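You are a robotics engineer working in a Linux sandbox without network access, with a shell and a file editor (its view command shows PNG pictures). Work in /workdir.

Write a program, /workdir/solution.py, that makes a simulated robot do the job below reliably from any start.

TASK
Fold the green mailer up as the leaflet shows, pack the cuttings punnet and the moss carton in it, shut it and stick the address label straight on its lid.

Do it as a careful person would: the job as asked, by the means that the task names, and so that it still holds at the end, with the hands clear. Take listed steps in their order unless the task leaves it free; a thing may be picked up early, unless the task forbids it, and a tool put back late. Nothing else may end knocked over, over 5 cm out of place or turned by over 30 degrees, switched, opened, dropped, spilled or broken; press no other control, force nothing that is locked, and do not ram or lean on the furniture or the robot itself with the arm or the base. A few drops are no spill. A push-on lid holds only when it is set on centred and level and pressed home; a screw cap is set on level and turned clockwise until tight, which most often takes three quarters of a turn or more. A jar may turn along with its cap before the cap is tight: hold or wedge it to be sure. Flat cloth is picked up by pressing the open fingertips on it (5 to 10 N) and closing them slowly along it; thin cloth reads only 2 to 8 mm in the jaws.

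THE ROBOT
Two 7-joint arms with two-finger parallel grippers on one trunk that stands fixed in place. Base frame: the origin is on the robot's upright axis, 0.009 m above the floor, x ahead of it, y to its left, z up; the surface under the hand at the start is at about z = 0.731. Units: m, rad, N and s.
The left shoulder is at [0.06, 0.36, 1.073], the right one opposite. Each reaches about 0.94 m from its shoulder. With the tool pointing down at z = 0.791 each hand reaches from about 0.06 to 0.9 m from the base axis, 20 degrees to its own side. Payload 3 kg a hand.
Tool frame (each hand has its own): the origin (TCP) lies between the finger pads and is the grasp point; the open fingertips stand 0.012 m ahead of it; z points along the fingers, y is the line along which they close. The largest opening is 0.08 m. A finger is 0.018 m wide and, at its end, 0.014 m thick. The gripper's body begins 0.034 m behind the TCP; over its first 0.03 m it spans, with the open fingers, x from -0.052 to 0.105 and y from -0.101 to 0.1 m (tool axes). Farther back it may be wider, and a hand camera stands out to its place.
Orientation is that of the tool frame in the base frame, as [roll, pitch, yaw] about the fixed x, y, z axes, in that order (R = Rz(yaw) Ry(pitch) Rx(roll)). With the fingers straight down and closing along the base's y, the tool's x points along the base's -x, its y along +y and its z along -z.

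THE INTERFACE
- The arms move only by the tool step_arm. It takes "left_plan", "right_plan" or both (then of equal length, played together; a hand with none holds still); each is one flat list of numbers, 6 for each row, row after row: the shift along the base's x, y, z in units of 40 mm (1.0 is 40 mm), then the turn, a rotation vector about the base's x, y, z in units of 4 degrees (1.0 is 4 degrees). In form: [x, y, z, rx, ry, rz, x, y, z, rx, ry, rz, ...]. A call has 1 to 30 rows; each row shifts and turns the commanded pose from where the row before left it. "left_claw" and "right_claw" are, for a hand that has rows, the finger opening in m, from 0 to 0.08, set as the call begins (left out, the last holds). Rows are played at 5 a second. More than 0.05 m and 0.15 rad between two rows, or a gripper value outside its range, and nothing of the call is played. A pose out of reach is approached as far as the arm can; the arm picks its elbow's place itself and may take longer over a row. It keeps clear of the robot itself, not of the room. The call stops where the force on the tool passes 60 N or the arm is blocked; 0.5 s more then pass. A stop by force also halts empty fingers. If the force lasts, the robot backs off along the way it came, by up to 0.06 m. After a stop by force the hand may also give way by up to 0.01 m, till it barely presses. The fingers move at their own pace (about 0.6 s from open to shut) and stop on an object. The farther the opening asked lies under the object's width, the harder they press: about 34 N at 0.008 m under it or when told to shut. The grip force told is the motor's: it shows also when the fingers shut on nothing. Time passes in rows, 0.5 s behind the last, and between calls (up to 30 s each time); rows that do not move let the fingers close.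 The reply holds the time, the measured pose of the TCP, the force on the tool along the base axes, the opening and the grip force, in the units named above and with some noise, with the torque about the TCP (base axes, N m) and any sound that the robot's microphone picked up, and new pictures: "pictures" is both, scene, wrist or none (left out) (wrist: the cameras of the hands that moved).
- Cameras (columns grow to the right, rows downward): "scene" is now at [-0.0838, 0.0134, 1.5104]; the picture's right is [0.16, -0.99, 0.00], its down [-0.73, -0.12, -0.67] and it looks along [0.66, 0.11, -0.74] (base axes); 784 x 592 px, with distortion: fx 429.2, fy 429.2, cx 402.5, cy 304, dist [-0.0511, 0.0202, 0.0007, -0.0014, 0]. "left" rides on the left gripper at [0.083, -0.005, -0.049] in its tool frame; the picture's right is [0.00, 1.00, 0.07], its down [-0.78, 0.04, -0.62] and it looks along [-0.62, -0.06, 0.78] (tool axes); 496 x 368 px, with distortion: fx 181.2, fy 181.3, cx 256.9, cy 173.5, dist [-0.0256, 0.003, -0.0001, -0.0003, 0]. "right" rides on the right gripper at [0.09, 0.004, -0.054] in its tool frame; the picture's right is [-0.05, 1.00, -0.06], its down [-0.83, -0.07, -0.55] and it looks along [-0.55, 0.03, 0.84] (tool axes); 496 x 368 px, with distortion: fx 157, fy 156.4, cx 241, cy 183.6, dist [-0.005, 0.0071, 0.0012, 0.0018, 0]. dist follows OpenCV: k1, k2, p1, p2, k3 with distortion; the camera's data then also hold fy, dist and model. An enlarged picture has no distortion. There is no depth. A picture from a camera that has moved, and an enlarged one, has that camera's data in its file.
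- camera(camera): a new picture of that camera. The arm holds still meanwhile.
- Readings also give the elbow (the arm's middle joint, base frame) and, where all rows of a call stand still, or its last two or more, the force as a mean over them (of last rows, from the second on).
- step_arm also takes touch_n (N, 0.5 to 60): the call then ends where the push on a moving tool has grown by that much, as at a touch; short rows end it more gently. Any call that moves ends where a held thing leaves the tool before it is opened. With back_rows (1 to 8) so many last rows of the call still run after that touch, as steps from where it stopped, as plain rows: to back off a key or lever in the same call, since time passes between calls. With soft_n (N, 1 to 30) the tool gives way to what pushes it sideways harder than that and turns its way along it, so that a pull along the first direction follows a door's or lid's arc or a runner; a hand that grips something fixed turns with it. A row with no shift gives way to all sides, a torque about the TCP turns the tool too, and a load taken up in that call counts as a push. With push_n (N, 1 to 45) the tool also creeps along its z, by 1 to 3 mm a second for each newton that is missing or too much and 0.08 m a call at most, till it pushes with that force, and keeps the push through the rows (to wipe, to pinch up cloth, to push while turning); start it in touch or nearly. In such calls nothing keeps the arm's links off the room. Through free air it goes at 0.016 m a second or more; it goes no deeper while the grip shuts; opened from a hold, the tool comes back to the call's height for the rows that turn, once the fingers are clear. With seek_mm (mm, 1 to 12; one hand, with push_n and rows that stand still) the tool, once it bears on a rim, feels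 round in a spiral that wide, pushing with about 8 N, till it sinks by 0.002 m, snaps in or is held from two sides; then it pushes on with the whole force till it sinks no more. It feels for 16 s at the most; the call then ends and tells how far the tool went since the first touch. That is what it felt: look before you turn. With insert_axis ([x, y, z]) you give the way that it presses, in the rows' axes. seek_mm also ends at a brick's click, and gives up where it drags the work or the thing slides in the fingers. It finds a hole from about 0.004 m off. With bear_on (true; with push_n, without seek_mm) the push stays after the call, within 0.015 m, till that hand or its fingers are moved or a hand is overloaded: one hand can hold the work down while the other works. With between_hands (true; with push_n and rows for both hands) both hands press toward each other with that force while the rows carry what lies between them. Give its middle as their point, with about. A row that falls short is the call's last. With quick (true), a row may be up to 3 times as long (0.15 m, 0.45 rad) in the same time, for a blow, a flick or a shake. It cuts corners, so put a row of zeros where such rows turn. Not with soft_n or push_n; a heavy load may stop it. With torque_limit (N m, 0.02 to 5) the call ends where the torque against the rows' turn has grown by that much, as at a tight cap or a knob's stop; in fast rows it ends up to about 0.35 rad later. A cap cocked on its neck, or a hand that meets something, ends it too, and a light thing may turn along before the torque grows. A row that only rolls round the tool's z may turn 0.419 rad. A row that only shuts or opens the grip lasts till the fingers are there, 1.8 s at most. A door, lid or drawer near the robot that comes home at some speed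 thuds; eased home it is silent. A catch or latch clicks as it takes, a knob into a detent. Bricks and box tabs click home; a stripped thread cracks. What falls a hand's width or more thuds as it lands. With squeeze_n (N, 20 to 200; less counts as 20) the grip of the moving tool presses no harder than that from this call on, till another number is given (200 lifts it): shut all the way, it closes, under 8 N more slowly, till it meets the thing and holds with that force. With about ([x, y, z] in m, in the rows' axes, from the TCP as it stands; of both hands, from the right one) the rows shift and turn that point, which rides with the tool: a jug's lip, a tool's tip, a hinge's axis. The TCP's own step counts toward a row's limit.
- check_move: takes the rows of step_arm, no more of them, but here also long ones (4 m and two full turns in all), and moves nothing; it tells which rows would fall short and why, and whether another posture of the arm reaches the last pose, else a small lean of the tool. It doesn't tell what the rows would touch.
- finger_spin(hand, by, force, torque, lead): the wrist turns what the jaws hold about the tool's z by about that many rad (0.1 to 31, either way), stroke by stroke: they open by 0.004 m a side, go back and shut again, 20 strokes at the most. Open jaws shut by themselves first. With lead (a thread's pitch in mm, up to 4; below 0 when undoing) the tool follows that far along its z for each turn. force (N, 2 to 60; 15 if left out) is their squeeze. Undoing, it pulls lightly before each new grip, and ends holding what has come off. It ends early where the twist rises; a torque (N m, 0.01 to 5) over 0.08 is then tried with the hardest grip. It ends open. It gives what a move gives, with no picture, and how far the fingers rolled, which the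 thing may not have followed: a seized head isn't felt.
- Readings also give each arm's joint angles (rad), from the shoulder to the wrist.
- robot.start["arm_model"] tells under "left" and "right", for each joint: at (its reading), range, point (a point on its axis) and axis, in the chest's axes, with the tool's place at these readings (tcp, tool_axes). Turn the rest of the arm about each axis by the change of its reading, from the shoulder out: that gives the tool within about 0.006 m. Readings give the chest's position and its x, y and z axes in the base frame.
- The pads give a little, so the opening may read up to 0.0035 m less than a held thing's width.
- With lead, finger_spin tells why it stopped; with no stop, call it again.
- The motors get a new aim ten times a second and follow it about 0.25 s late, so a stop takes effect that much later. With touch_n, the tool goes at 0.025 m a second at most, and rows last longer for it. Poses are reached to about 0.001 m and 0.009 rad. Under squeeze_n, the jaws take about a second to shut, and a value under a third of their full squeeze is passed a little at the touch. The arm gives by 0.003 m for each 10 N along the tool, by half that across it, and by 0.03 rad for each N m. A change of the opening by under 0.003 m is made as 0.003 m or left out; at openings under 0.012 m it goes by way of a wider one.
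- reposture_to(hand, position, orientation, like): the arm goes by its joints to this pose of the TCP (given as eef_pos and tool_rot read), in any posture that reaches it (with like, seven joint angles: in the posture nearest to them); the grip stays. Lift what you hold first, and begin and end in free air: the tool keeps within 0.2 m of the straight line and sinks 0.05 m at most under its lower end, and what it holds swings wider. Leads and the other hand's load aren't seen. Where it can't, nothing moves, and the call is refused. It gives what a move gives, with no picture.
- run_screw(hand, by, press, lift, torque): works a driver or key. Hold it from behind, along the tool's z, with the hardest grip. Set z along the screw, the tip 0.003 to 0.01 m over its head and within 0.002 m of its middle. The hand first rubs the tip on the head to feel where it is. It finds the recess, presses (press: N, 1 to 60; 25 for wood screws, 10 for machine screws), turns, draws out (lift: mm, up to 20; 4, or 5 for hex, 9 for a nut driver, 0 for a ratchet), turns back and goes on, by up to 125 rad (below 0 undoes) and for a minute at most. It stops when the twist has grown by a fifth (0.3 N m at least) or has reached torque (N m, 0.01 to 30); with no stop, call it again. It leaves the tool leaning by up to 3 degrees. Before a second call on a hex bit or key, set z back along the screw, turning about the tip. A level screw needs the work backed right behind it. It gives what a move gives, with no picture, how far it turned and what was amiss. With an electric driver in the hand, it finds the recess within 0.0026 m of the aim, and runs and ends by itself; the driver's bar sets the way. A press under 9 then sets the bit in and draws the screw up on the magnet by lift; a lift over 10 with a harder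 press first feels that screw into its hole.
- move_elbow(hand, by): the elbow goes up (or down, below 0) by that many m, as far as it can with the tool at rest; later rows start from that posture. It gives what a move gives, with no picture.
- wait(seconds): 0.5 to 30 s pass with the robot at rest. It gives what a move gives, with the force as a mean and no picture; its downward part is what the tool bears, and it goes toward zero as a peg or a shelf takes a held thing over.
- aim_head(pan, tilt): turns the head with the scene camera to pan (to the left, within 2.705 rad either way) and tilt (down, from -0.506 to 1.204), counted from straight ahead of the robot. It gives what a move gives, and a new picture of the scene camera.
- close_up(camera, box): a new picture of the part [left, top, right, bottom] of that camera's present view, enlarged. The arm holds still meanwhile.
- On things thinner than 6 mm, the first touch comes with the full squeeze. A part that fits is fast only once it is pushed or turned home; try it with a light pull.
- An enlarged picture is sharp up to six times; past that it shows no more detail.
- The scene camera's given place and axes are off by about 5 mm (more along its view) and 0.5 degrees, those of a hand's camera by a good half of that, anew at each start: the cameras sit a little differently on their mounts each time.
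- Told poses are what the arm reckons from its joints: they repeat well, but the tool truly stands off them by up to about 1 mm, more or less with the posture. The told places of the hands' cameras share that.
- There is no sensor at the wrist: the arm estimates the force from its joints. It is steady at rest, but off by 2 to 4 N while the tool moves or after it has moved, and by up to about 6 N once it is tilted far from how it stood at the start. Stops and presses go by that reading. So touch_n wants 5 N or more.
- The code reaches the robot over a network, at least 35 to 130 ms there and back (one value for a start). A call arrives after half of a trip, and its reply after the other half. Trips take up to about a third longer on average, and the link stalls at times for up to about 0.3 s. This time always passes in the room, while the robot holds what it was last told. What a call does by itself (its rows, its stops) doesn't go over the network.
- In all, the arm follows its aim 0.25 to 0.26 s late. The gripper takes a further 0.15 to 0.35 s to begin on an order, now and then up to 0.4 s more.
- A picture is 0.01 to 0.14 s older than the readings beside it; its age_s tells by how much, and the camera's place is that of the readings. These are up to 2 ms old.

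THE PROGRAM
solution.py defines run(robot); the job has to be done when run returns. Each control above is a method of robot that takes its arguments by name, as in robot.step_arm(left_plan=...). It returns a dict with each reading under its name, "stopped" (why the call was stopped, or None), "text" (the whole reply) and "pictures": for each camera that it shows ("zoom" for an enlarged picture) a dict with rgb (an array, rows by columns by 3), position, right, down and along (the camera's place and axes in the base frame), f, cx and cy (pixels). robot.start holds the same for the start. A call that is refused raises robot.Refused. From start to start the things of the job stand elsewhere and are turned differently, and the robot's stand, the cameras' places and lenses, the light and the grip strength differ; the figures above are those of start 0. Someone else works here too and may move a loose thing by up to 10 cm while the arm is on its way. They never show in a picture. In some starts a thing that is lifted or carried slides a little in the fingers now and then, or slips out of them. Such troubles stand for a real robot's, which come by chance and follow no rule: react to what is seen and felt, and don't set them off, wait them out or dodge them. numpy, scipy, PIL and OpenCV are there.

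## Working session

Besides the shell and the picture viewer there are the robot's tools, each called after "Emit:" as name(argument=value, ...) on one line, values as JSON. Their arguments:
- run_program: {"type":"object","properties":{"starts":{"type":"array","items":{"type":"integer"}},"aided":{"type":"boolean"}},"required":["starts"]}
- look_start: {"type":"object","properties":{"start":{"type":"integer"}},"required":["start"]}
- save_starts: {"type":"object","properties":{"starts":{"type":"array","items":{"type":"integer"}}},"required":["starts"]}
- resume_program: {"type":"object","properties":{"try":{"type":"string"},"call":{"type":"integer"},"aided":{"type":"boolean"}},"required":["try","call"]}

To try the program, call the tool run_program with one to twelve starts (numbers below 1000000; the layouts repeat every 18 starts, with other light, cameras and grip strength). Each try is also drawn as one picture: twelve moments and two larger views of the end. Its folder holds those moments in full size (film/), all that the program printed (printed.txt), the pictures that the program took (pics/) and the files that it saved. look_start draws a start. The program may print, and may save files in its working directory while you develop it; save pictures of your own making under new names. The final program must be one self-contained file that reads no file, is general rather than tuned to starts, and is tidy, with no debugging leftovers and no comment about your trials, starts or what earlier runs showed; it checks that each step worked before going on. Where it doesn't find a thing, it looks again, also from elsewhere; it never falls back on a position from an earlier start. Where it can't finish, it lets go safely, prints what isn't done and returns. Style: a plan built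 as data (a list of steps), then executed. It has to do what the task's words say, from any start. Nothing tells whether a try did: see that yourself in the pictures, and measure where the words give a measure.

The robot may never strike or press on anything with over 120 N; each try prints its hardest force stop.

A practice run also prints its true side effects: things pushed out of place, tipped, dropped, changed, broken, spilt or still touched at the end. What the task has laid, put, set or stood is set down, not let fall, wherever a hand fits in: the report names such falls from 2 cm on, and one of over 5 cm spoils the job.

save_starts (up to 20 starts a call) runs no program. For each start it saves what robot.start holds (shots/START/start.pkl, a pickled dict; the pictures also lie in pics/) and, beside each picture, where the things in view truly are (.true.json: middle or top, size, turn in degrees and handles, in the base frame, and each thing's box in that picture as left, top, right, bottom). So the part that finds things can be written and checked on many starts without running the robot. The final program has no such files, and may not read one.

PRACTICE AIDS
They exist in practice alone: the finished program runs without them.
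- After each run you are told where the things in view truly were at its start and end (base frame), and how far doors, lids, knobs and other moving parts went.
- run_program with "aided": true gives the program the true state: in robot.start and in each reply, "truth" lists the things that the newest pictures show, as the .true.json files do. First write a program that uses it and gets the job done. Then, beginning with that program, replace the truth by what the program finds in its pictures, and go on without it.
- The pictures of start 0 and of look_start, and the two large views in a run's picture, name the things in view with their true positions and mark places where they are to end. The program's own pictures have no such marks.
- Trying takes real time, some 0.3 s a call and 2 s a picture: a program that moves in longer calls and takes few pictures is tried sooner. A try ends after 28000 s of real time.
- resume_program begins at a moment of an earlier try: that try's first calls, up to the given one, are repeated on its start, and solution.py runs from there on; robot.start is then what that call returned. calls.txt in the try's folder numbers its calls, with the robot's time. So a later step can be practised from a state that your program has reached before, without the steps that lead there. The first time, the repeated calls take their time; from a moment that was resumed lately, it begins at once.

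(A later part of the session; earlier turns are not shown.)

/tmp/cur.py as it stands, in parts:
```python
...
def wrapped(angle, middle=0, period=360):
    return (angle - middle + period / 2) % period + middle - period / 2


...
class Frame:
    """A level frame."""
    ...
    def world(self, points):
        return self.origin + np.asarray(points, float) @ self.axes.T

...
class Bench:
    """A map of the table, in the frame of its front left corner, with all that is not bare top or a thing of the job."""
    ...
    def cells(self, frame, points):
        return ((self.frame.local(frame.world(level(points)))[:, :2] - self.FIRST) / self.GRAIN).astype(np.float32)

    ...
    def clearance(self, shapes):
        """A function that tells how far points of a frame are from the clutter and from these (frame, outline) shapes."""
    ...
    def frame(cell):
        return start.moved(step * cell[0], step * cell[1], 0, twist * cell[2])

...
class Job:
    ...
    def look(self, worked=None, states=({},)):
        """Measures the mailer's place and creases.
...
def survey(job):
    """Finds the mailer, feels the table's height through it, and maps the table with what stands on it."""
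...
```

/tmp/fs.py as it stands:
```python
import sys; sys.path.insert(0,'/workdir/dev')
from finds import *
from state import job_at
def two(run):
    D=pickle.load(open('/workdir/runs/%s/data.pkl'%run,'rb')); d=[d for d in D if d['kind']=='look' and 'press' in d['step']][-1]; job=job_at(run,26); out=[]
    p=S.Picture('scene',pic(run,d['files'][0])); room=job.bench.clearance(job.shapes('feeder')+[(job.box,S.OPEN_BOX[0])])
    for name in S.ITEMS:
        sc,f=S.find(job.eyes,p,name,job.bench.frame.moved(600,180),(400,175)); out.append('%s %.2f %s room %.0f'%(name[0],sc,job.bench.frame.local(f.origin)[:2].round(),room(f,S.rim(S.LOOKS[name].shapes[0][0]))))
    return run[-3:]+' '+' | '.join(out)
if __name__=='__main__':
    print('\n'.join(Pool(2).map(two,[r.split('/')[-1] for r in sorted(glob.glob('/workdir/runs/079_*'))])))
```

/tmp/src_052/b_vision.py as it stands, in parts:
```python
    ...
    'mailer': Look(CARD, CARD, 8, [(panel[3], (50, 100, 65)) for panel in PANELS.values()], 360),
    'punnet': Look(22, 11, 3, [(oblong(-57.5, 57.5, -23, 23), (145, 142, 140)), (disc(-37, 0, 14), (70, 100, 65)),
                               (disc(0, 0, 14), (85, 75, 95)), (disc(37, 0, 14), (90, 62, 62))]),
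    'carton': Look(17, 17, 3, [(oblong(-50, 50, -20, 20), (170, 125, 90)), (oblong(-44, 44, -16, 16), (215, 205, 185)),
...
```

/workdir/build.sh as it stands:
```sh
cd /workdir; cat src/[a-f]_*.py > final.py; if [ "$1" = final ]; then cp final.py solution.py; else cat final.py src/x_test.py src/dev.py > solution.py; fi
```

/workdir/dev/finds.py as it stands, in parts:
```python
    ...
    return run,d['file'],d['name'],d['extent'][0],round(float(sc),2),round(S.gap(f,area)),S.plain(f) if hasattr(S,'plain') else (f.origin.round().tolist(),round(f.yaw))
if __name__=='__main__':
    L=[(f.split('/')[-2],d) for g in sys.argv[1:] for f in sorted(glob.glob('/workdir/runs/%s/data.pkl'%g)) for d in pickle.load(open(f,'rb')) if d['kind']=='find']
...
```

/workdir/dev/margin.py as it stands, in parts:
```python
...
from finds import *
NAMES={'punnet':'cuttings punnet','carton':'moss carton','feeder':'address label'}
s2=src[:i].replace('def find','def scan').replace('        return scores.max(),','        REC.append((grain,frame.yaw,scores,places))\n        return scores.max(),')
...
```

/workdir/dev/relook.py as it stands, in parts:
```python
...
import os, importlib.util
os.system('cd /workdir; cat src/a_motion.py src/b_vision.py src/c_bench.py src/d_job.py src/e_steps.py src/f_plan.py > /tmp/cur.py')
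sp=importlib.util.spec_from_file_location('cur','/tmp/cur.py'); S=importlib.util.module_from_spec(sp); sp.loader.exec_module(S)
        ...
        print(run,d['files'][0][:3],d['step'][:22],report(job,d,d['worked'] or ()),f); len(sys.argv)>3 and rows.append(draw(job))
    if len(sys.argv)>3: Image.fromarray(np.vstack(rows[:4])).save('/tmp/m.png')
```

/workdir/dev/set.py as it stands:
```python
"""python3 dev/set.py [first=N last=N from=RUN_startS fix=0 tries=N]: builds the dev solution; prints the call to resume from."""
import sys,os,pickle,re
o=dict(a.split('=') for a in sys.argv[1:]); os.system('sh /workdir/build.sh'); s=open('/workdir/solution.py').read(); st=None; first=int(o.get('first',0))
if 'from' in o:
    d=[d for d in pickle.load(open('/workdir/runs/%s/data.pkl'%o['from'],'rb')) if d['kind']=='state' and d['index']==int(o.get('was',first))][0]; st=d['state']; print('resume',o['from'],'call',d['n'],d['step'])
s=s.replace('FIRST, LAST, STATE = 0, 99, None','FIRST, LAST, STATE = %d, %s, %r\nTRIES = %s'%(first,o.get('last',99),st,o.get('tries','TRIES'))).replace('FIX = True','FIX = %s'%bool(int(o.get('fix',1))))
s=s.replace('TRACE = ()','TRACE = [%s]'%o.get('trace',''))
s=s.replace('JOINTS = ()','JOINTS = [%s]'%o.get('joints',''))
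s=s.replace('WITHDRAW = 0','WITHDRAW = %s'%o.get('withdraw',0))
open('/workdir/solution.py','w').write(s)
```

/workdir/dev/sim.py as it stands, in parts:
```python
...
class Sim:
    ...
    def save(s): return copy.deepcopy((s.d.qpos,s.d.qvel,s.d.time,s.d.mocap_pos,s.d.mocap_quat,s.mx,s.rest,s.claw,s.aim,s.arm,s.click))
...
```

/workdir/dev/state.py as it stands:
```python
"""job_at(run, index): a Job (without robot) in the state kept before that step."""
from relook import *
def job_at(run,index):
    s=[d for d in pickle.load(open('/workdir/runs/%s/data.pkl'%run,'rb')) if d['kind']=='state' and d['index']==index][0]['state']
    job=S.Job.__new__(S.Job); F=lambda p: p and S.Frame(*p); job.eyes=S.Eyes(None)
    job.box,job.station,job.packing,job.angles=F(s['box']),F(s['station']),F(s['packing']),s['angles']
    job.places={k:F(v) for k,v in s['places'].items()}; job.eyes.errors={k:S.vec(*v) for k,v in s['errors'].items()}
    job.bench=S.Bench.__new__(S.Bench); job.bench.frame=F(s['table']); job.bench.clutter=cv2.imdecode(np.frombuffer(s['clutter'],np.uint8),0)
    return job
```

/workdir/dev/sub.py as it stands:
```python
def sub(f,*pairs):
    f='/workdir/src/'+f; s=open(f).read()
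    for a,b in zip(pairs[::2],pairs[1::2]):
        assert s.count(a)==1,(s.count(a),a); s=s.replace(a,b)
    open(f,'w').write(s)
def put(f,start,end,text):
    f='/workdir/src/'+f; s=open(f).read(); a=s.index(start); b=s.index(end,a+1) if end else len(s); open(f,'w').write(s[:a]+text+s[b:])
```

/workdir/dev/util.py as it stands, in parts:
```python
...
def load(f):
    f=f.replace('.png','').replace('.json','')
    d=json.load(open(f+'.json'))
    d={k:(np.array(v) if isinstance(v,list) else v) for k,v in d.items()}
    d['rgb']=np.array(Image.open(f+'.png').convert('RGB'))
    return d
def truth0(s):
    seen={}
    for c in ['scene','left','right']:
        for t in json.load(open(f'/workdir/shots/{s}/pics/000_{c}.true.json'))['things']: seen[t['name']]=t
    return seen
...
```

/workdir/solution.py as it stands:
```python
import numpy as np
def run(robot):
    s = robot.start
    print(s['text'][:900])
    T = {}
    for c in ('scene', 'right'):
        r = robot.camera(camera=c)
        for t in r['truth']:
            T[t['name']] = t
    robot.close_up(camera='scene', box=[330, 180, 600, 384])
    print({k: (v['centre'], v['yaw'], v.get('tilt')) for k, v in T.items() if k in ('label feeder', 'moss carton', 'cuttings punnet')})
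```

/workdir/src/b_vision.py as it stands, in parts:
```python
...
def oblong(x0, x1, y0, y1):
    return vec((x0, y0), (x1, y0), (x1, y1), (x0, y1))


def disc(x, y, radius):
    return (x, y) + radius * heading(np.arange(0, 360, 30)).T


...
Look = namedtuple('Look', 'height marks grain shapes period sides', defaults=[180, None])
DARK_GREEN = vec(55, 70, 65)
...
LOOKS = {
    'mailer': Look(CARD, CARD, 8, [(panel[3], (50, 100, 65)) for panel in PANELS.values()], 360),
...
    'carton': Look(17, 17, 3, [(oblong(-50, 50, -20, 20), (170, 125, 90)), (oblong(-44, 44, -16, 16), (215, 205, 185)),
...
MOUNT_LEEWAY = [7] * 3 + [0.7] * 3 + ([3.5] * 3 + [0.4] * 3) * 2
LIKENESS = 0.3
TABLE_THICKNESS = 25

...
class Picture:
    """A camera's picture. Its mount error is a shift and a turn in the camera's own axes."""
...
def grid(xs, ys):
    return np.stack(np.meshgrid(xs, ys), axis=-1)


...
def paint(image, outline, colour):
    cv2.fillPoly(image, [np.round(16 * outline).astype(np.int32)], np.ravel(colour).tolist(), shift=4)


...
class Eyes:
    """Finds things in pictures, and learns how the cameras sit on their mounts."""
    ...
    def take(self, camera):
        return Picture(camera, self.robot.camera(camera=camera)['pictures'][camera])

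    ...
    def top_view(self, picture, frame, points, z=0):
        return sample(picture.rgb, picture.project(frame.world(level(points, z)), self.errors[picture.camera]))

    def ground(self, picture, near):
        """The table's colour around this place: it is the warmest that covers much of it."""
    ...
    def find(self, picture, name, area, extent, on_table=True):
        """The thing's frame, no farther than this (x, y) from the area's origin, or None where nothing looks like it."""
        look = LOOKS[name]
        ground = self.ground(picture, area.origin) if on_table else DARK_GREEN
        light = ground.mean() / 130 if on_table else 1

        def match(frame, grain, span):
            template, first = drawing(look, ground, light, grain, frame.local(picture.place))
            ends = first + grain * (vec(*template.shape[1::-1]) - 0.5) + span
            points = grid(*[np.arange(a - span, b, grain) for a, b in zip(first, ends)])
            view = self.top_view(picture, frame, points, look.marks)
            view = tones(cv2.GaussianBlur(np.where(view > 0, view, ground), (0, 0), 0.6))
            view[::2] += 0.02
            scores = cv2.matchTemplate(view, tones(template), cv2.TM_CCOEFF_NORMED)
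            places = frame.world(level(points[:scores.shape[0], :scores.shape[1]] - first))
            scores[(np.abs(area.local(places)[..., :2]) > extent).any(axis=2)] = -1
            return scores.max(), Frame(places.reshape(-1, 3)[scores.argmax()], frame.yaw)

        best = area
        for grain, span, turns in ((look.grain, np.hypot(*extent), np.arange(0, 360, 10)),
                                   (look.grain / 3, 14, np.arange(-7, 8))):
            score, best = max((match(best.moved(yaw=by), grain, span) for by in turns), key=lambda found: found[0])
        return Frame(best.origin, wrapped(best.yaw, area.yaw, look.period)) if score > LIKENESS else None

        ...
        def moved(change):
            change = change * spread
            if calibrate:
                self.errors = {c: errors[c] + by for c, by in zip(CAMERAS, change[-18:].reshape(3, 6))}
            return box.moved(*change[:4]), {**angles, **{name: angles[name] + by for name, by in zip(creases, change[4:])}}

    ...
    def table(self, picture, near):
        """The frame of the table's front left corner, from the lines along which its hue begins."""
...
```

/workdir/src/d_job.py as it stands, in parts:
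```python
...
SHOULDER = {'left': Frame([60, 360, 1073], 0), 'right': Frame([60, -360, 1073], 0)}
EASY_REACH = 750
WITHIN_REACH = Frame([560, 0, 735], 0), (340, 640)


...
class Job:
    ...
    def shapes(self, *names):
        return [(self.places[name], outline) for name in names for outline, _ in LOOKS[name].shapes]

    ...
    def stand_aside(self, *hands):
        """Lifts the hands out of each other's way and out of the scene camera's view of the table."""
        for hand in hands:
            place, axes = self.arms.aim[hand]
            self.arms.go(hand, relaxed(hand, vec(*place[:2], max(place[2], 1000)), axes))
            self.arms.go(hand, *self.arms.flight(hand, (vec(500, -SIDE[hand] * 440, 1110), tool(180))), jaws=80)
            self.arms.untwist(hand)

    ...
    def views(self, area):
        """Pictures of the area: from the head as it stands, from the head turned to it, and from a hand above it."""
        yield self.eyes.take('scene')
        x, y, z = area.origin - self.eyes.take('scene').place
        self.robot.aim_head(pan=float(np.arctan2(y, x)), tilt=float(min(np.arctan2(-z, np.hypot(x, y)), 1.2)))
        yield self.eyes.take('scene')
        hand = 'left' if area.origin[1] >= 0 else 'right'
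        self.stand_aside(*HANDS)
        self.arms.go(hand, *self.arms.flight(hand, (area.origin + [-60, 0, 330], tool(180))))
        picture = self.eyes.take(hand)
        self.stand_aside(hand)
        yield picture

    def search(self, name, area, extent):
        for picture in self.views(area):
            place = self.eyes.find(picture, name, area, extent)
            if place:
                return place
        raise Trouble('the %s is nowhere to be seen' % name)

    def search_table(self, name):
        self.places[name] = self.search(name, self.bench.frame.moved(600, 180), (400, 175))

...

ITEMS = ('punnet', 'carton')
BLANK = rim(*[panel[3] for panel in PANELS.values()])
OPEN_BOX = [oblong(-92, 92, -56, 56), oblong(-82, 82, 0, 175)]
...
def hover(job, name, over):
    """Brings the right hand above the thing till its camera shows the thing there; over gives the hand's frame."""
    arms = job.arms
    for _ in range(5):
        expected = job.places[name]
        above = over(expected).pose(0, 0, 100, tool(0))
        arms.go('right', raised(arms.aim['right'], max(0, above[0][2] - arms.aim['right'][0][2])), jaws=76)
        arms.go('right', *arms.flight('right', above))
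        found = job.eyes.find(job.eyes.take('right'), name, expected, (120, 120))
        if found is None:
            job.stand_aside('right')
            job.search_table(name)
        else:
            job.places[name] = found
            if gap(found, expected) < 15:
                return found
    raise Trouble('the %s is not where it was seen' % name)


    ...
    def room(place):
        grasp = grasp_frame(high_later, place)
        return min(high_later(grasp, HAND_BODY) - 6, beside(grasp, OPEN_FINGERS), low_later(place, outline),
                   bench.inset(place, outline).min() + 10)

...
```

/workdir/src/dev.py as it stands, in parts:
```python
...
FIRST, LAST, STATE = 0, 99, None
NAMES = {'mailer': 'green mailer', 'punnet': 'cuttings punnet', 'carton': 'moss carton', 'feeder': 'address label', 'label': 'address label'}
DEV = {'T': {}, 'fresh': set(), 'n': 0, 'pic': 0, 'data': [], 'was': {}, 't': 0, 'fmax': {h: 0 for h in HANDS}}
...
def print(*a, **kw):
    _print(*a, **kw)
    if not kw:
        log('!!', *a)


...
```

```bash
cd /workdir/dev && python3 - <<'EOF'
from sub import *
sub('b_vision.py',"""    'punnet': Look(22, 11, 3, [(oblong(-57.5, 57.5, -23, 23), (145, 142, 140)), (disc(-37, 0, 14), (70, 100, 65)),
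                               (disc(0, 0, 14), (85, 75, 95)), (disc(37, 0, 14), (90, 62, 62))]),""",
"""    'punnet': Look(22, 11, 3, [(oblong(-57.5, 57.5, -23, 23), (137, 140, 142)), (oblong(-52, 52, -16, 16), (157, 163, 173)),
                               (disc(-37, 0, 14), (80, 106, 85)), (disc(0, 0, 14), (94, 87, 112)),
                               (disc(37, 0, 14), (84, 64, 70))]),""")
EOF
sed -i "s/ and d\['name'\]!='mailer'\]/]/; s/\[:22 if key\[2\]==120 else 5\]/[:20 if key[::2]==('punnet',120) else 5]/" finds.py; time python3 finds.py '062_*' '075_*' '079_*'; python3 /tmp/fs.py
```

```text
('carton', 'right', 35) 36 median 0.71 0.60/7(149:130) 0.62/4(137:118) 0.63/2(149:131) 0.64/1(167:146) 0.65/4(135:121) max 0.77
('carton', 'right', 120) 72 median 0.725 0.60/5(146:129) 0.60/42(148:119) 0.61/5(157:110) 0.62/6(149:127) 0.63/0(148:120) max 0.88
('carton', 'scene', 350) 36 median 0.815 0.69/120(157:007) 0.70/121(146:007) 0.71/151(153:007) 0.72/126(137:007) 0.74/153(172:007) max 0.89
('feeder', 'scene', 350) 36 median 0.82 0.77/152(156:005) 0.77/81(151:005) 0.77/57(155:005) 0.79/56(137:005) 0.79/152(138:005) max 0.86
('label', 'zoom', 4) 34 median 0.2 0.18/5(139:138) 0.18/5(149:150) 0.19/5(127:134) 0.19/5(130:149) 0.19/5(141:138) max 0.23
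('label', 'zoom', 40) 34 median 0.8 0.78/1(138:145) 0.78/3(141:136) 0.78/3(145:132) 0.79/2(127:132) 0.79/1(140:157) max 0.85
('label', 'zoom', 70) 68 median 0.755 0.69/22(155:139) 0.69/22(155:144) 0.70/23(172:156) 0.71/22(138:157) 0.71/19(154:154) max 0.83
('mailer', 'scene', 300) 2 median 0.86 0.84/61(166:017) 0.88/76(165:021) max 0.88
('mailer', 'scene', 340) 36 median 0.885 0.79/379(152:001) 0.79/237(172:001) 0.81/200(151:001) 0.82/330(141:001) 0.83/146(138:001) max 0.95
('punnet', 'right', 35) 35 median 0.85 0.80/0(156:115) 0.80/2(155:108) 0.81/2(144:125) 0.81/1(149:123) 0.82/2(160:123) max 0.89
('punnet', 'right', 120) 94 median 0.82 0.24/89(167:020) 0.31/125(167:014) 0.32/111(167:013) 0.37/1(160:011) 0.37/71(167:018) 0.38/2(160:012) 0.42/94(167:012) 0.43/4(149:010) 0.43/34(167:015) 0.43/69(167:016) 0.43/154(167:019) 0.45/61(167:011) 0.46/5(149:009) 0.46/114(167:017) 0.47/95(160:010) 0.47/3(167:009) 0.48/68(167:010) 0.64/1(150:010) 0.70/6(158:110) 0.71/1(172:114) max 0.91
('punnet', 'scene', 350) 36 median 0.83 0.59/127(157:006) 0.71/139(156:006) 0.72/109(146:006) 0.72/115(153:006) 0.74/94(130:006) max 0.91
('punnet', 'scene', 400) 1 median 0.83 0.83/154(167:021) max 0.83
145 p 0.49 [979. 106.] room -53 | c 0.44 [844. 334.] room -29
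151 p 0.53 [576. 227.] room -57 | c 0.44 [845. 341.] room -25
155 p 0.57 [601. 221.] room -57 | c 0.42 [869. 348.] room -27
157 p 0.29 [507. 313.] room -32 | c 0.45 [755. 350.] room -25
159 p 0.46 [513. 233.] room -36 | c 0.45 [580. 327.] room -26
161 p 0.50 [998. 186.] room -20 | c 0.51 [776. 344.] room -21
164 p 0.46 [970. 144.] room -53 | c 0.53 [722. 349.] room -24
165 p 0.54 [615. 228.] room -58 | c 0.52 [929. 109.] room -39
166 p 0.41 [1000.  213.] room -24 | c 0.48 [856. 352.] room -27
167 p 0.60 [998. 122.] room -20 | c 0.43 [996. 120.] room -20
172 p 0.47 [589. 183.] room -55 | c 0.43 [765. 329.] room -25
178 p 0.40 [644. 171.] room -55 | c 0.45 [819. 298.] room -23
real	2m6.103s
user	3m56.899s
sys	0m7.348s
```

```bash
cd /workdir/dev && python3 - <<'EOF'
import pickle
print([k for k in pickle.load(open('/workdir/shots/0/start.pkl','rb')) if 'head' in k])
from sub import *
sub('b_vision.py','LIKENESS = 0.3\n','',
'''        ground = self.ground(picture, area.origin) if on_table else DARK_GREEN
        light = ground.mean() / 130 if on_table else 1
''','''        ground = self.ground(picture, area.origin) if on_table else DARK_GREEN
        light, likeness = (ground.mean() / 130, 0.52) if on_table else (1, 0.3)
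''','score > LIKENESS','score > likeness')
sub('d_job.py','''        yield self.eyes.take('scene')
        x, y, z = area.origin - self.eyes.take('scene').place
        self.robot.aim_head(pan=float(np.arctan2(y, x)), tilt=float(min(np.arctan2(-z, np.hypot(x, y)), 1.2)))
        yield self.eyes.take('scene')
''','''        picture = self.eyes.take('scene')
        yield picture
        (x, y, z), (pan, tilt) = area.origin - picture.place, self.robot.start['head pan, tilt']
        self.robot.aim_head(pan=float(np.arctan2(y, x)), tilt=float(min(np.arctan2(-z, np.hypot(x, y)), 1.2)))
        picture = self.eyes.take('scene')
        self.robot.aim_head(pan=float(pan), tilt=float(tilt))
        yield picture
''','''    def search(self, name, area, extent):
        for picture in self.views(area):
            place = self.eyes.find(picture, name, area, extent)
''','''    def spot(self, picture, name, area, extent):
        """Where the picture shows the thing on the table, if anywhere; nothing loose can lie in what stands there."""
        place = self.eyes.find(picture, name, area, extent)
        if place and self.bench and name in ITEMS:
            if self.bench.clearance(self.shapes('feeder'))(place, rim(LOOKS[name].shapes[0][0])) < -15:
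                return None
        return place

    def search(self, name, area, extent):
        for picture in self.views(area):
            place = self.spot(picture, name, area, extent)
''','''    """Brings the right hand above the thing till its camera shows the thing there; over gives the hand's frame."""
    arms = job.arms
''','''    """Brings the right hand above the thing till the thing is seen to lie there; over gives the hand's frame.

    The scene camera decides where the hand's camera does not show the thing, as behind the feeder or in a glare.
    """
    arms, stayed = job.arms, False
''','''        found = job.eyes.find(job.eyes.take('right'), name, expected, (120, 120))
        if found is None:
            job.stand_aside('right')
            job.search_table(name)
        else:
            job.places[name] = found
            if gap(found, expected) < 15:
                return found
''','''        found = job.spot(job.eyes.take('right'), name, expected, (120, 120)) or (expected if stayed else None)
        if found:
            job.places[name] = found
        else:
            job.stand_aside('right')
            job.search_table(name)
        stayed = gap(job.places[name], expected) < 15
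        if found and stayed:
            return found
''',"ITEMS = ('punnet', 'carton')\n",'',"EASY_REACH = 750\n","EASY_REACH = 750\nITEMS = ('punnet', 'carton')\n")
EOF
grep -n "LIKENESS" ../src/*.py; sed -n '/def cut/,$p' ../src/b_vision.py
```

```text
['head pan, tilt']
    def cut(self, pictures, box, angles, name):
        """How plainly this panel's brown cut edge would show against green on both sides of it."""
        borders = [self.border(picture, box, folded(angles)[name], name, 0) for picture in pictures]
        green = np.vstack([sample(picture.green, pixels[:, None] + vec(-4, 4, 0)[:, None] * across[:, None])
                           for picture, (pixels, across) in zip(pictures, borders)])
        return 60 * np.clip(green[:, :2].min(axis=1, initial=0.25) - green[:, 2], 0, 0.2).sum()

    def edges(self, picture, box, angles, reach):
        """Pairs points of the mailer's expected contour with the nearest places where the green ends."""
        faces, poses = self.faces(picture, box, angles), folded(angles)
        mask, steps, pairs = self.shadow(picture, faces, 3), np.arange(-reach - 2, reach + 2.1, 0.25), {}
        for name, (z, outline) in faces.items():
            pixels, out = self.border(picture, box, poses[name], name, z)
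            out *= np.sign(cv2.contourArea(outline.astype(np.float32), True))
            covered = sample(mask, 3 * (pixels[:, None] + vec(-2.5, 1, 2, 4)[:, None] * out[:, None])) > 127
            green = sample(picture.green, pixels[:, None] + steps[:, None] * out[:, None], np.nan)
            inner, outer = green[:, :-16], green[:, 16:]
            fall = np.where((inner > 0.15) & (outer < 0.13), green[:, 5:-11] - green[:, 11:-5], 0)
            peak = np.argmax(fall * (1 - 0.4 * (steps[8:-8] / reach) ** 4), axis=1)
            good = covered[:, 0] & ~covered[:, 1:].any(axis=1) & (fall.max(axis=1) > 0.05)
            if good.any():
                pairs[name] = level(RIMS[name][0][good], z), (pixels + steps[8 + peak, None] * out)[good], out[good]
        return pairs

    def fit(self, pictures, box, angles, leeway, calibrate=False):
        """Fits the mailer's frame and creases to its contour; leeway tells how far x, y, z, yaw and creases may be off.

        Gives the frame, the angles and the share of the contour points seen that agree with them.
        """
        creases, errors = [name for name in angles if name in leeway], dict(self.errors)
        spread = vec(*leeway['frame'], *(leeway[name] for name in creases), *(MOUNT_LEEWAY if calibrate else []))

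        def moved(change):
            change = change * spread
            if calibrate:
                self.errors = {c: errors[c] + by for c, by in zip(CAMERAS, change[-18:].reshape(3, 6))}
            return box.moved(*change[:4]), {**angles, **{name: angles[name] + by for name, by in zip(creases, change[4:])}}

        def misses(change, found):
            frame, bends = moved(change)
            poses, parts = folded(bends), [[]]
            for picture, pairs in zip(pictures, found):
                if pairs:
                    points = np.vstack([pair[0] @ poses[name][0].T + poses[name][1] for name, pair in pairs.items()])
                    pixels, out = (np.vstack([pair[i] for pair in pairs.values()]) for i in (1, 2))
                    expected = picture.project(frame.world(points), self.errors[picture.camera])
                    parts.append(((expected - pixels) * out).sum(axis=1))
            return np.concatenate(parts)

        def costs(change, found, scale):
            miss = misses(change, found)
            return np.r_[np.sign(miss) * np.sqrt(np.log1p((miss / scale) ** 2)), change]

        change = np.zeros(len(spread))
        for reach in (10, 6, 3, 2):
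            found = [self.edges(picture, *moved(change), reach) for picture in pictures]
            change = least_squares(costs, change, args=(found, reach / 3), max_nfev=8).x
        left = np.abs(misses(change, [self.edges(picture, *moved(change), 10) for picture in pictures]))
        return (*moved(change), np.sum(left < 1.2) / (len(left) + 40))

    def table(self, picture, near):
        """The frame of the table's front left corner, from the lines along which its hue begins."""
        ground = self.ground(picture, near)

        def beginning(frame, points, places):
            view = self.top_view(picture, frame, points)
            match = bareness(view, ground) * np.minimum(view[..., 0] / ground[0], 0.8) ** 2
            hidden = ndimage.maximum_filter((view.min(axis=2) <= 0) | (view[..., 1] > 1.2 * view[..., 0]), (9, 1))
            rise = np.ma.diff(np.ma.array(match, mask=hidden), axis=0).filled(0).mean(axis=1)
            return (*max(zip(ndimage.gaussian_filter1d(rise, 2), places)), frame.yaw)

        frame = Frame(near, -90)
        for ys, turns in ((np.arange(-420, 0, 3), np.arange(-30, 30)), (np.arange(-30, 30), np.arange(-2, 2, 0.2))):
            points = grid(np.arange(-150, 750, 6), ys)
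            _, front, yaw = max(beginning(frame.moved(yaw=by), points, ys) for by in turns)
            frame = Frame(frame.origin, yaw).moved(0, front)
        xs, eye = np.arange(-480, -60, 3), frame.local(picture.place)
        left = beginning(frame, grid(xs, np.arange(50, 450, 6)).swapaxes(0, 1), xs)[1]
        return frame.moved(left, -TABLE_THICKNESS * eye[1] / eye[2])
```

```bash
cd /workdir/dev && python3 - <<'EOF'
from sub import *
sub('d_job.py','''        if place and self.bench and name in ITEMS:
            if self.bench.clearance(self.shapes('feeder'))(place, rim(LOOKS[name].shapes[0][0])) < -15:
                return None
        return place
''','''        room = self.bench.clearance(self.shapes('feeder')[:1]) if self.bench and name in ITEMS else None
        return None if place and room and room(place, rim(LOOKS[name].shapes[0][0])) < -15 else place
''')
EOF
python3 - <<'EOF'
from state import *
out=[]; ims=[]
for f in sorted(glob.glob('/workdir/runs/07[59]_*/data.pkl')):
    run=f.split('/')[-2]; job=job_at(run,2); room=job.bench.clearance(job.shapes('feeder')[:1])
    out.append((round(min(room(S.Frame(*d['found']),S.rim(S.LOOKS[d['name']].shapes[0][0])) for d in pickle.load(open(f,'rb')) if d['kind']=='find' and d['name'] in S.ITEMS and d['found'] and d['extent'][0]>100)),run[-3:]))
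    m=job.bench.clutter*120
    for fr,o in job.shapes('feeder',*S.ITEMS): S.paint(m,job.bench.cells(fr,o),255)
    m=m[90:250,90:440][::-1].copy(); cv2.putText(m,run[-3:],(2,155),0,.5,255); m[0]=m[:,0]=255; ims.append(m)
print(sorted(out)[:8])
Image.fromarray(np.vstack([np.hstack(ims[i:i+4]) for i in range(0,24,4)])).save('/tmp/m.png')
EOF
```

```text
[(-51, '167'), (-2, '160'), (4, '144'), (14, '149'), (18, '159'), (20, '146'), (30, '178'), (37, '153')]
```

View /tmp/m.png

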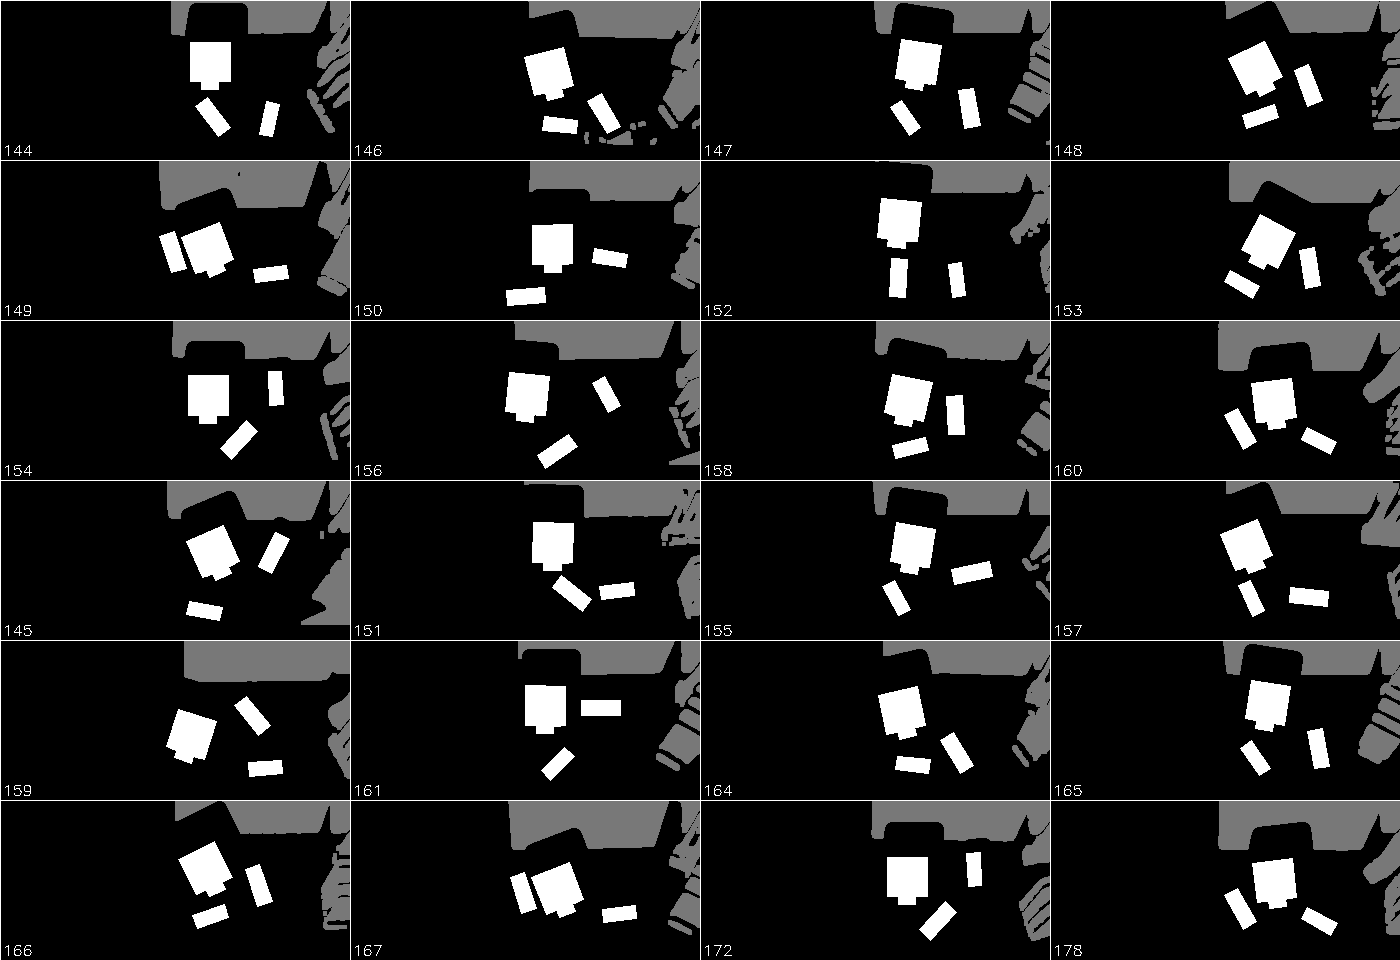

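Emit:
save_starts(starts=[902,920,938,956,974,992,1010,1028,1046,1064,913,931,949,967,985,1003,1021,1039,1057,1075])

```text
shots/902: start.pkl, pics/000_scene.true.json, pics/000_right.true.json, pics/000_left.true.json
shots/920: start.pkl, pics/000_scene.true.json, pics/000_right.true.json, pics/000_left.true.json
shots/938: start.pkl, pics/000_scene.true.json, pics/000_right.true.json, pics/000_left.true.json
shots/956: start.pkl, pics/000_scene.true.json, pics/000_right.true.json, pics/000_left.true.json
shots/974: start.pkl, pics/000_scene.true.json, pics/000_right.true.json, pics/000_left.true.json
shots/992: start.pkl, pics/000_scene.true.json, pics/000_right.true.json, pics/000_left.true.json
shots/1010: start.pkl, pics/000_scene.true.json, pics/000_right.true.json, pics/000_left.true.json
shots/1028: start.pkl, pics/000_scene.true.json, pics/000_right.true.json, pics/000_left.true.json
shots/1046: start.pkl, pics/000_scene.true.json, pics/000_right.true.json, pics/000_left.true.json
shots/1064: start.pkl, pics/000_scene.true.json, pics/000_right.true.json, pics/000_left.true.json
shots/913: start.pkl, pics/000_scene.true.json, pics/000_right.true.json, pics/000_left.true.json
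shots/931: start.pkl, pics/000_scene.true.json, pics/000_right.true.json, pics/000_left.true.json
shots/949: start.pkl, pics/000_scene.true.json, pics/000_right.true.json, pics/000_left.true.json
shots/967: start.pkl, pics/000_scene.true.json, pics/000_right.true.json, pics/000_left.true.json
shots/985: start.pkl, pics/000_scene.true.json, pics/000_right.true.json, pics/000_left.true.json
shots/1003: start.pkl, pics/000_scene.true.json, pics/000_right.true.json, pics/000_left.true.json
shots/1021: start.pkl, pics/000_scene.true.json, pics/000_right.true.json, pics/000_left.true.json
shots/1039: start.pkl, pics/000_scene.true.json, pics/000_right.true.json, pics/000_left.true.json
shots/1057: start.pkl, pics/000_scene.true.json, pics/000_right.true.json, pics/000_left.true.json
shots/1075: start.pkl, pics/000_scene.true.json, pics/000_right.true.json, pics/000_left.true.json
```

```bash
cd /workdir/dev && cat > survey.py <<'EOF'
"""Offline survey on saved start pictures: python3 dev/survey.py n,n,..."""
from finds import *
NAMES={'mailer':'green mailer','punnet':'cuttings punnet','carton':'moss carton','feeder':'address label'}
def sv(n):
    st=pickle.load(open('/workdir/shots/%d/start.pkl'%n,'rb')); p=S.Picture('scene',st['pictures']['scene']); e=S.Eyes(None); T={**truth0(n%18),**truth0(n)}
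    z=1000*T['green mailer']['centre'][2]-1.5; TF={k:S.Frame([*1000*np.array(T[v]['centre'][:2]),z],T[v]['yaw']) for k,v in NAMES.items()}
    tb=e.table(p,TF['mailer'].world([0,40,0])); o='%d table %s %.1f'%(n,tb.origin[:2].round(),tb.yaw)
    for k in NAMES:
        sc,f=S.find(e,p,k,*(S.WITHIN_REACH if k=='mailer' else (tb.moved(650,180),(350,175)))); o+=' %s %.2f/%.0f/%.0f'%(k[0],sc,S.gap(f,TF[k]),S.wrapped(f.yaw-TF[k].yaw,0,S.LOOKS[k].period))
    b=S.Bench(e,p,tb,TF); v=e.top_view(p,tb,b.FIRST+b.GRAIN*S.grid(np.arange(520),np.arange(320))).clip(0,255).astype(np.uint8)
    v[cv2.morphologyEx(b.clutter,cv2.MORPH_GRADIENT,np.ones((2,2)))>0]=255,0,0; v=v[90:250,90:440][::-1].copy(); cv2.putText(v,str(n),(2,15),0,.5,(255,255,0))
    return o,v
if __name__=='__main__':
    R=Pool(2).map(sv,eval('[%s]'%sys.argv[1])); print('\n'.join(r[0] for r in R)); ims=[r[1] for r in R]; ims+=[ims[0]*0]*(-len(ims)%4)
    Image.fromarray(np.vstack([np.hstack(ims[i:i+4]) for i in range(0,len(ims),4)])).save('/tmp/m.png')
EOF
python3 survey.py '*range(902,1065,18),*range(913,1076,18)'
```

```text
902 table [314. 649.] -81.4 m 0.90/15/0 p 0.84/11/-0 c 0.84/8/1 f 0.79/8/-1
920 table [323. 639.] -81.2 m 0.94/15/0 p 0.68/2/-1 c 0.81/2/1 f 0.82/1/-0
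938 table [327. 651.] -81.6 m 0.93/23/0 p 0.83/5/-1 c 0.89/6/0 f 0.82/8/-1
956 table [334. 649.] -81.4 m 0.90/36/0 p 0.79/13/-1 c 0.86/14/1 f 0.84/19/-0
974 table [316. 638.] -80.8 m 0.85/11/0 p 0.85/11/-1 c 0.86/7/1 f 0.80/9/0
992 table [321. 644.] -81.4 m 0.95/17/0 p 0.81/12/-0 c 0.85/8/1 f 0.79/9/-0
1010 table [334. 640.] -81.4 m 0.87/29/0 p 0.72/12/-2 c 0.78/13/1 f 0.76/16/-0
1028 table [324. 651.] -80.8 m 0.87/29/0 p 0.83/12/-1 c 0.82/11/0 f 0.78/15/0
1046 table [333. 646.] -81.2 m 0.92/28/0 p 0.83/13/-0 c 0.86/13/1 f 0.82/16/-0
1064 table [329. 637.] -81.2 m 0.74/17/0 p 0.85/6/-1 c 0.76/6/1 f 0.82/7/-1
913 table [388. 425.] -90.6 m 0.76/25/0 p 0.84/13/1 c 0.81/14/0 f 0.83/14/0
931 table [407. 451.] -91.0 m 0.90/12/0 p 0.84/14/1 c 0.77/12/0 f 0.80/14/1
949 table [425. 451.] -91.8 m 0.82/19/-1 p 0.74/9/0 c 0.78/10/-1 f 0.82/17/0
967 table [408. 439.] -91.6 m 0.92/6/0 p 0.80/5/0 c 0.84/5/-1 f 0.82/5/-1
985 table [399. 434.] -90.8 m 0.88/9/0 p 0.63/6/1 c 0.78/6/0 f 0.85/3/0
1003 table [408. 445.] -91.4 m 0.91/3/0 p 0.84/7/1 c 0.82/5/-0 f 0.81/6/-0
1021 table [407. 448.] -91.2 m 0.89/11/0 p 0.57/18/-1 c 0.83/14/1 f 0.80/14/-0
1039 table [415. 445.] -91.4 m 0.94/11/0 p 0.81/9/1 c 0.80/9/-0 f 0.84/13/1
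1057 table [407. 443.] -91.6 m 0.83/5/0 p 0.83/15/-1 c 0.84/9/-1 f 0.80/10/0
1075 table [409. 445.] -91.2 m 0.89/6/0 p 0.81/3/1 c 0.77/3/-0 f 0.81/8/1
```

View /tmp/m.png

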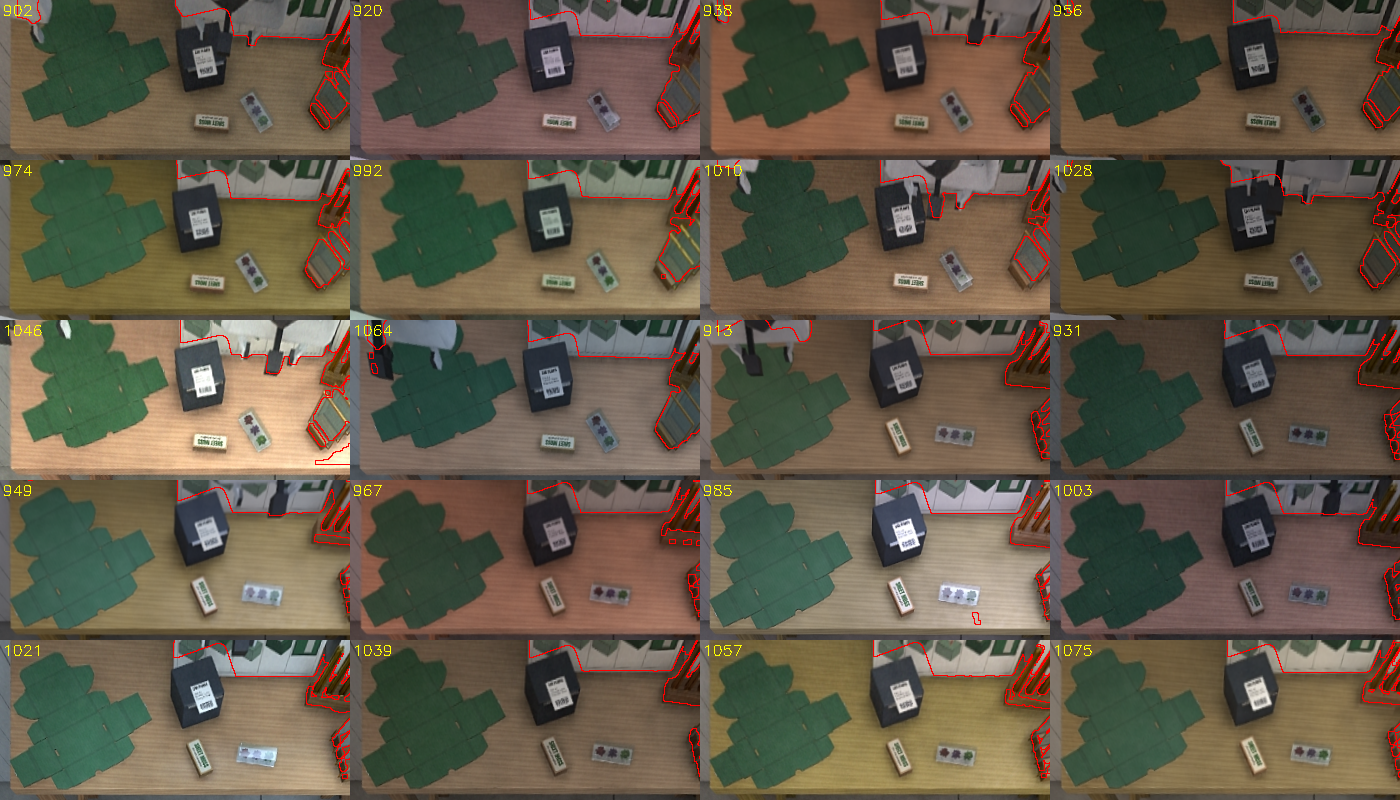

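```bash
cd /workdir && cat > src/x_test.py <<'EOF'


_views, _survey = Job.views, survey


def survey2(job):
    _survey(job)
    area = job.bench.frame.moved(600, 180)
    for picture in job.views(area):
        for name in ('feeder', *ITEMS):
            log('  spot', name, bool(job.spot(picture, name, area, (400, 175))))
    for picture in job.views(WITHIN_REACH[0]):
        job.spot(picture, 'mailer', *WITHIN_REACH)
    job.look()


PLAN[0] = Step('find the things', survey2)
EOF
python3 dev/set.py fix=0 last=3
```

```text
(no output)
```

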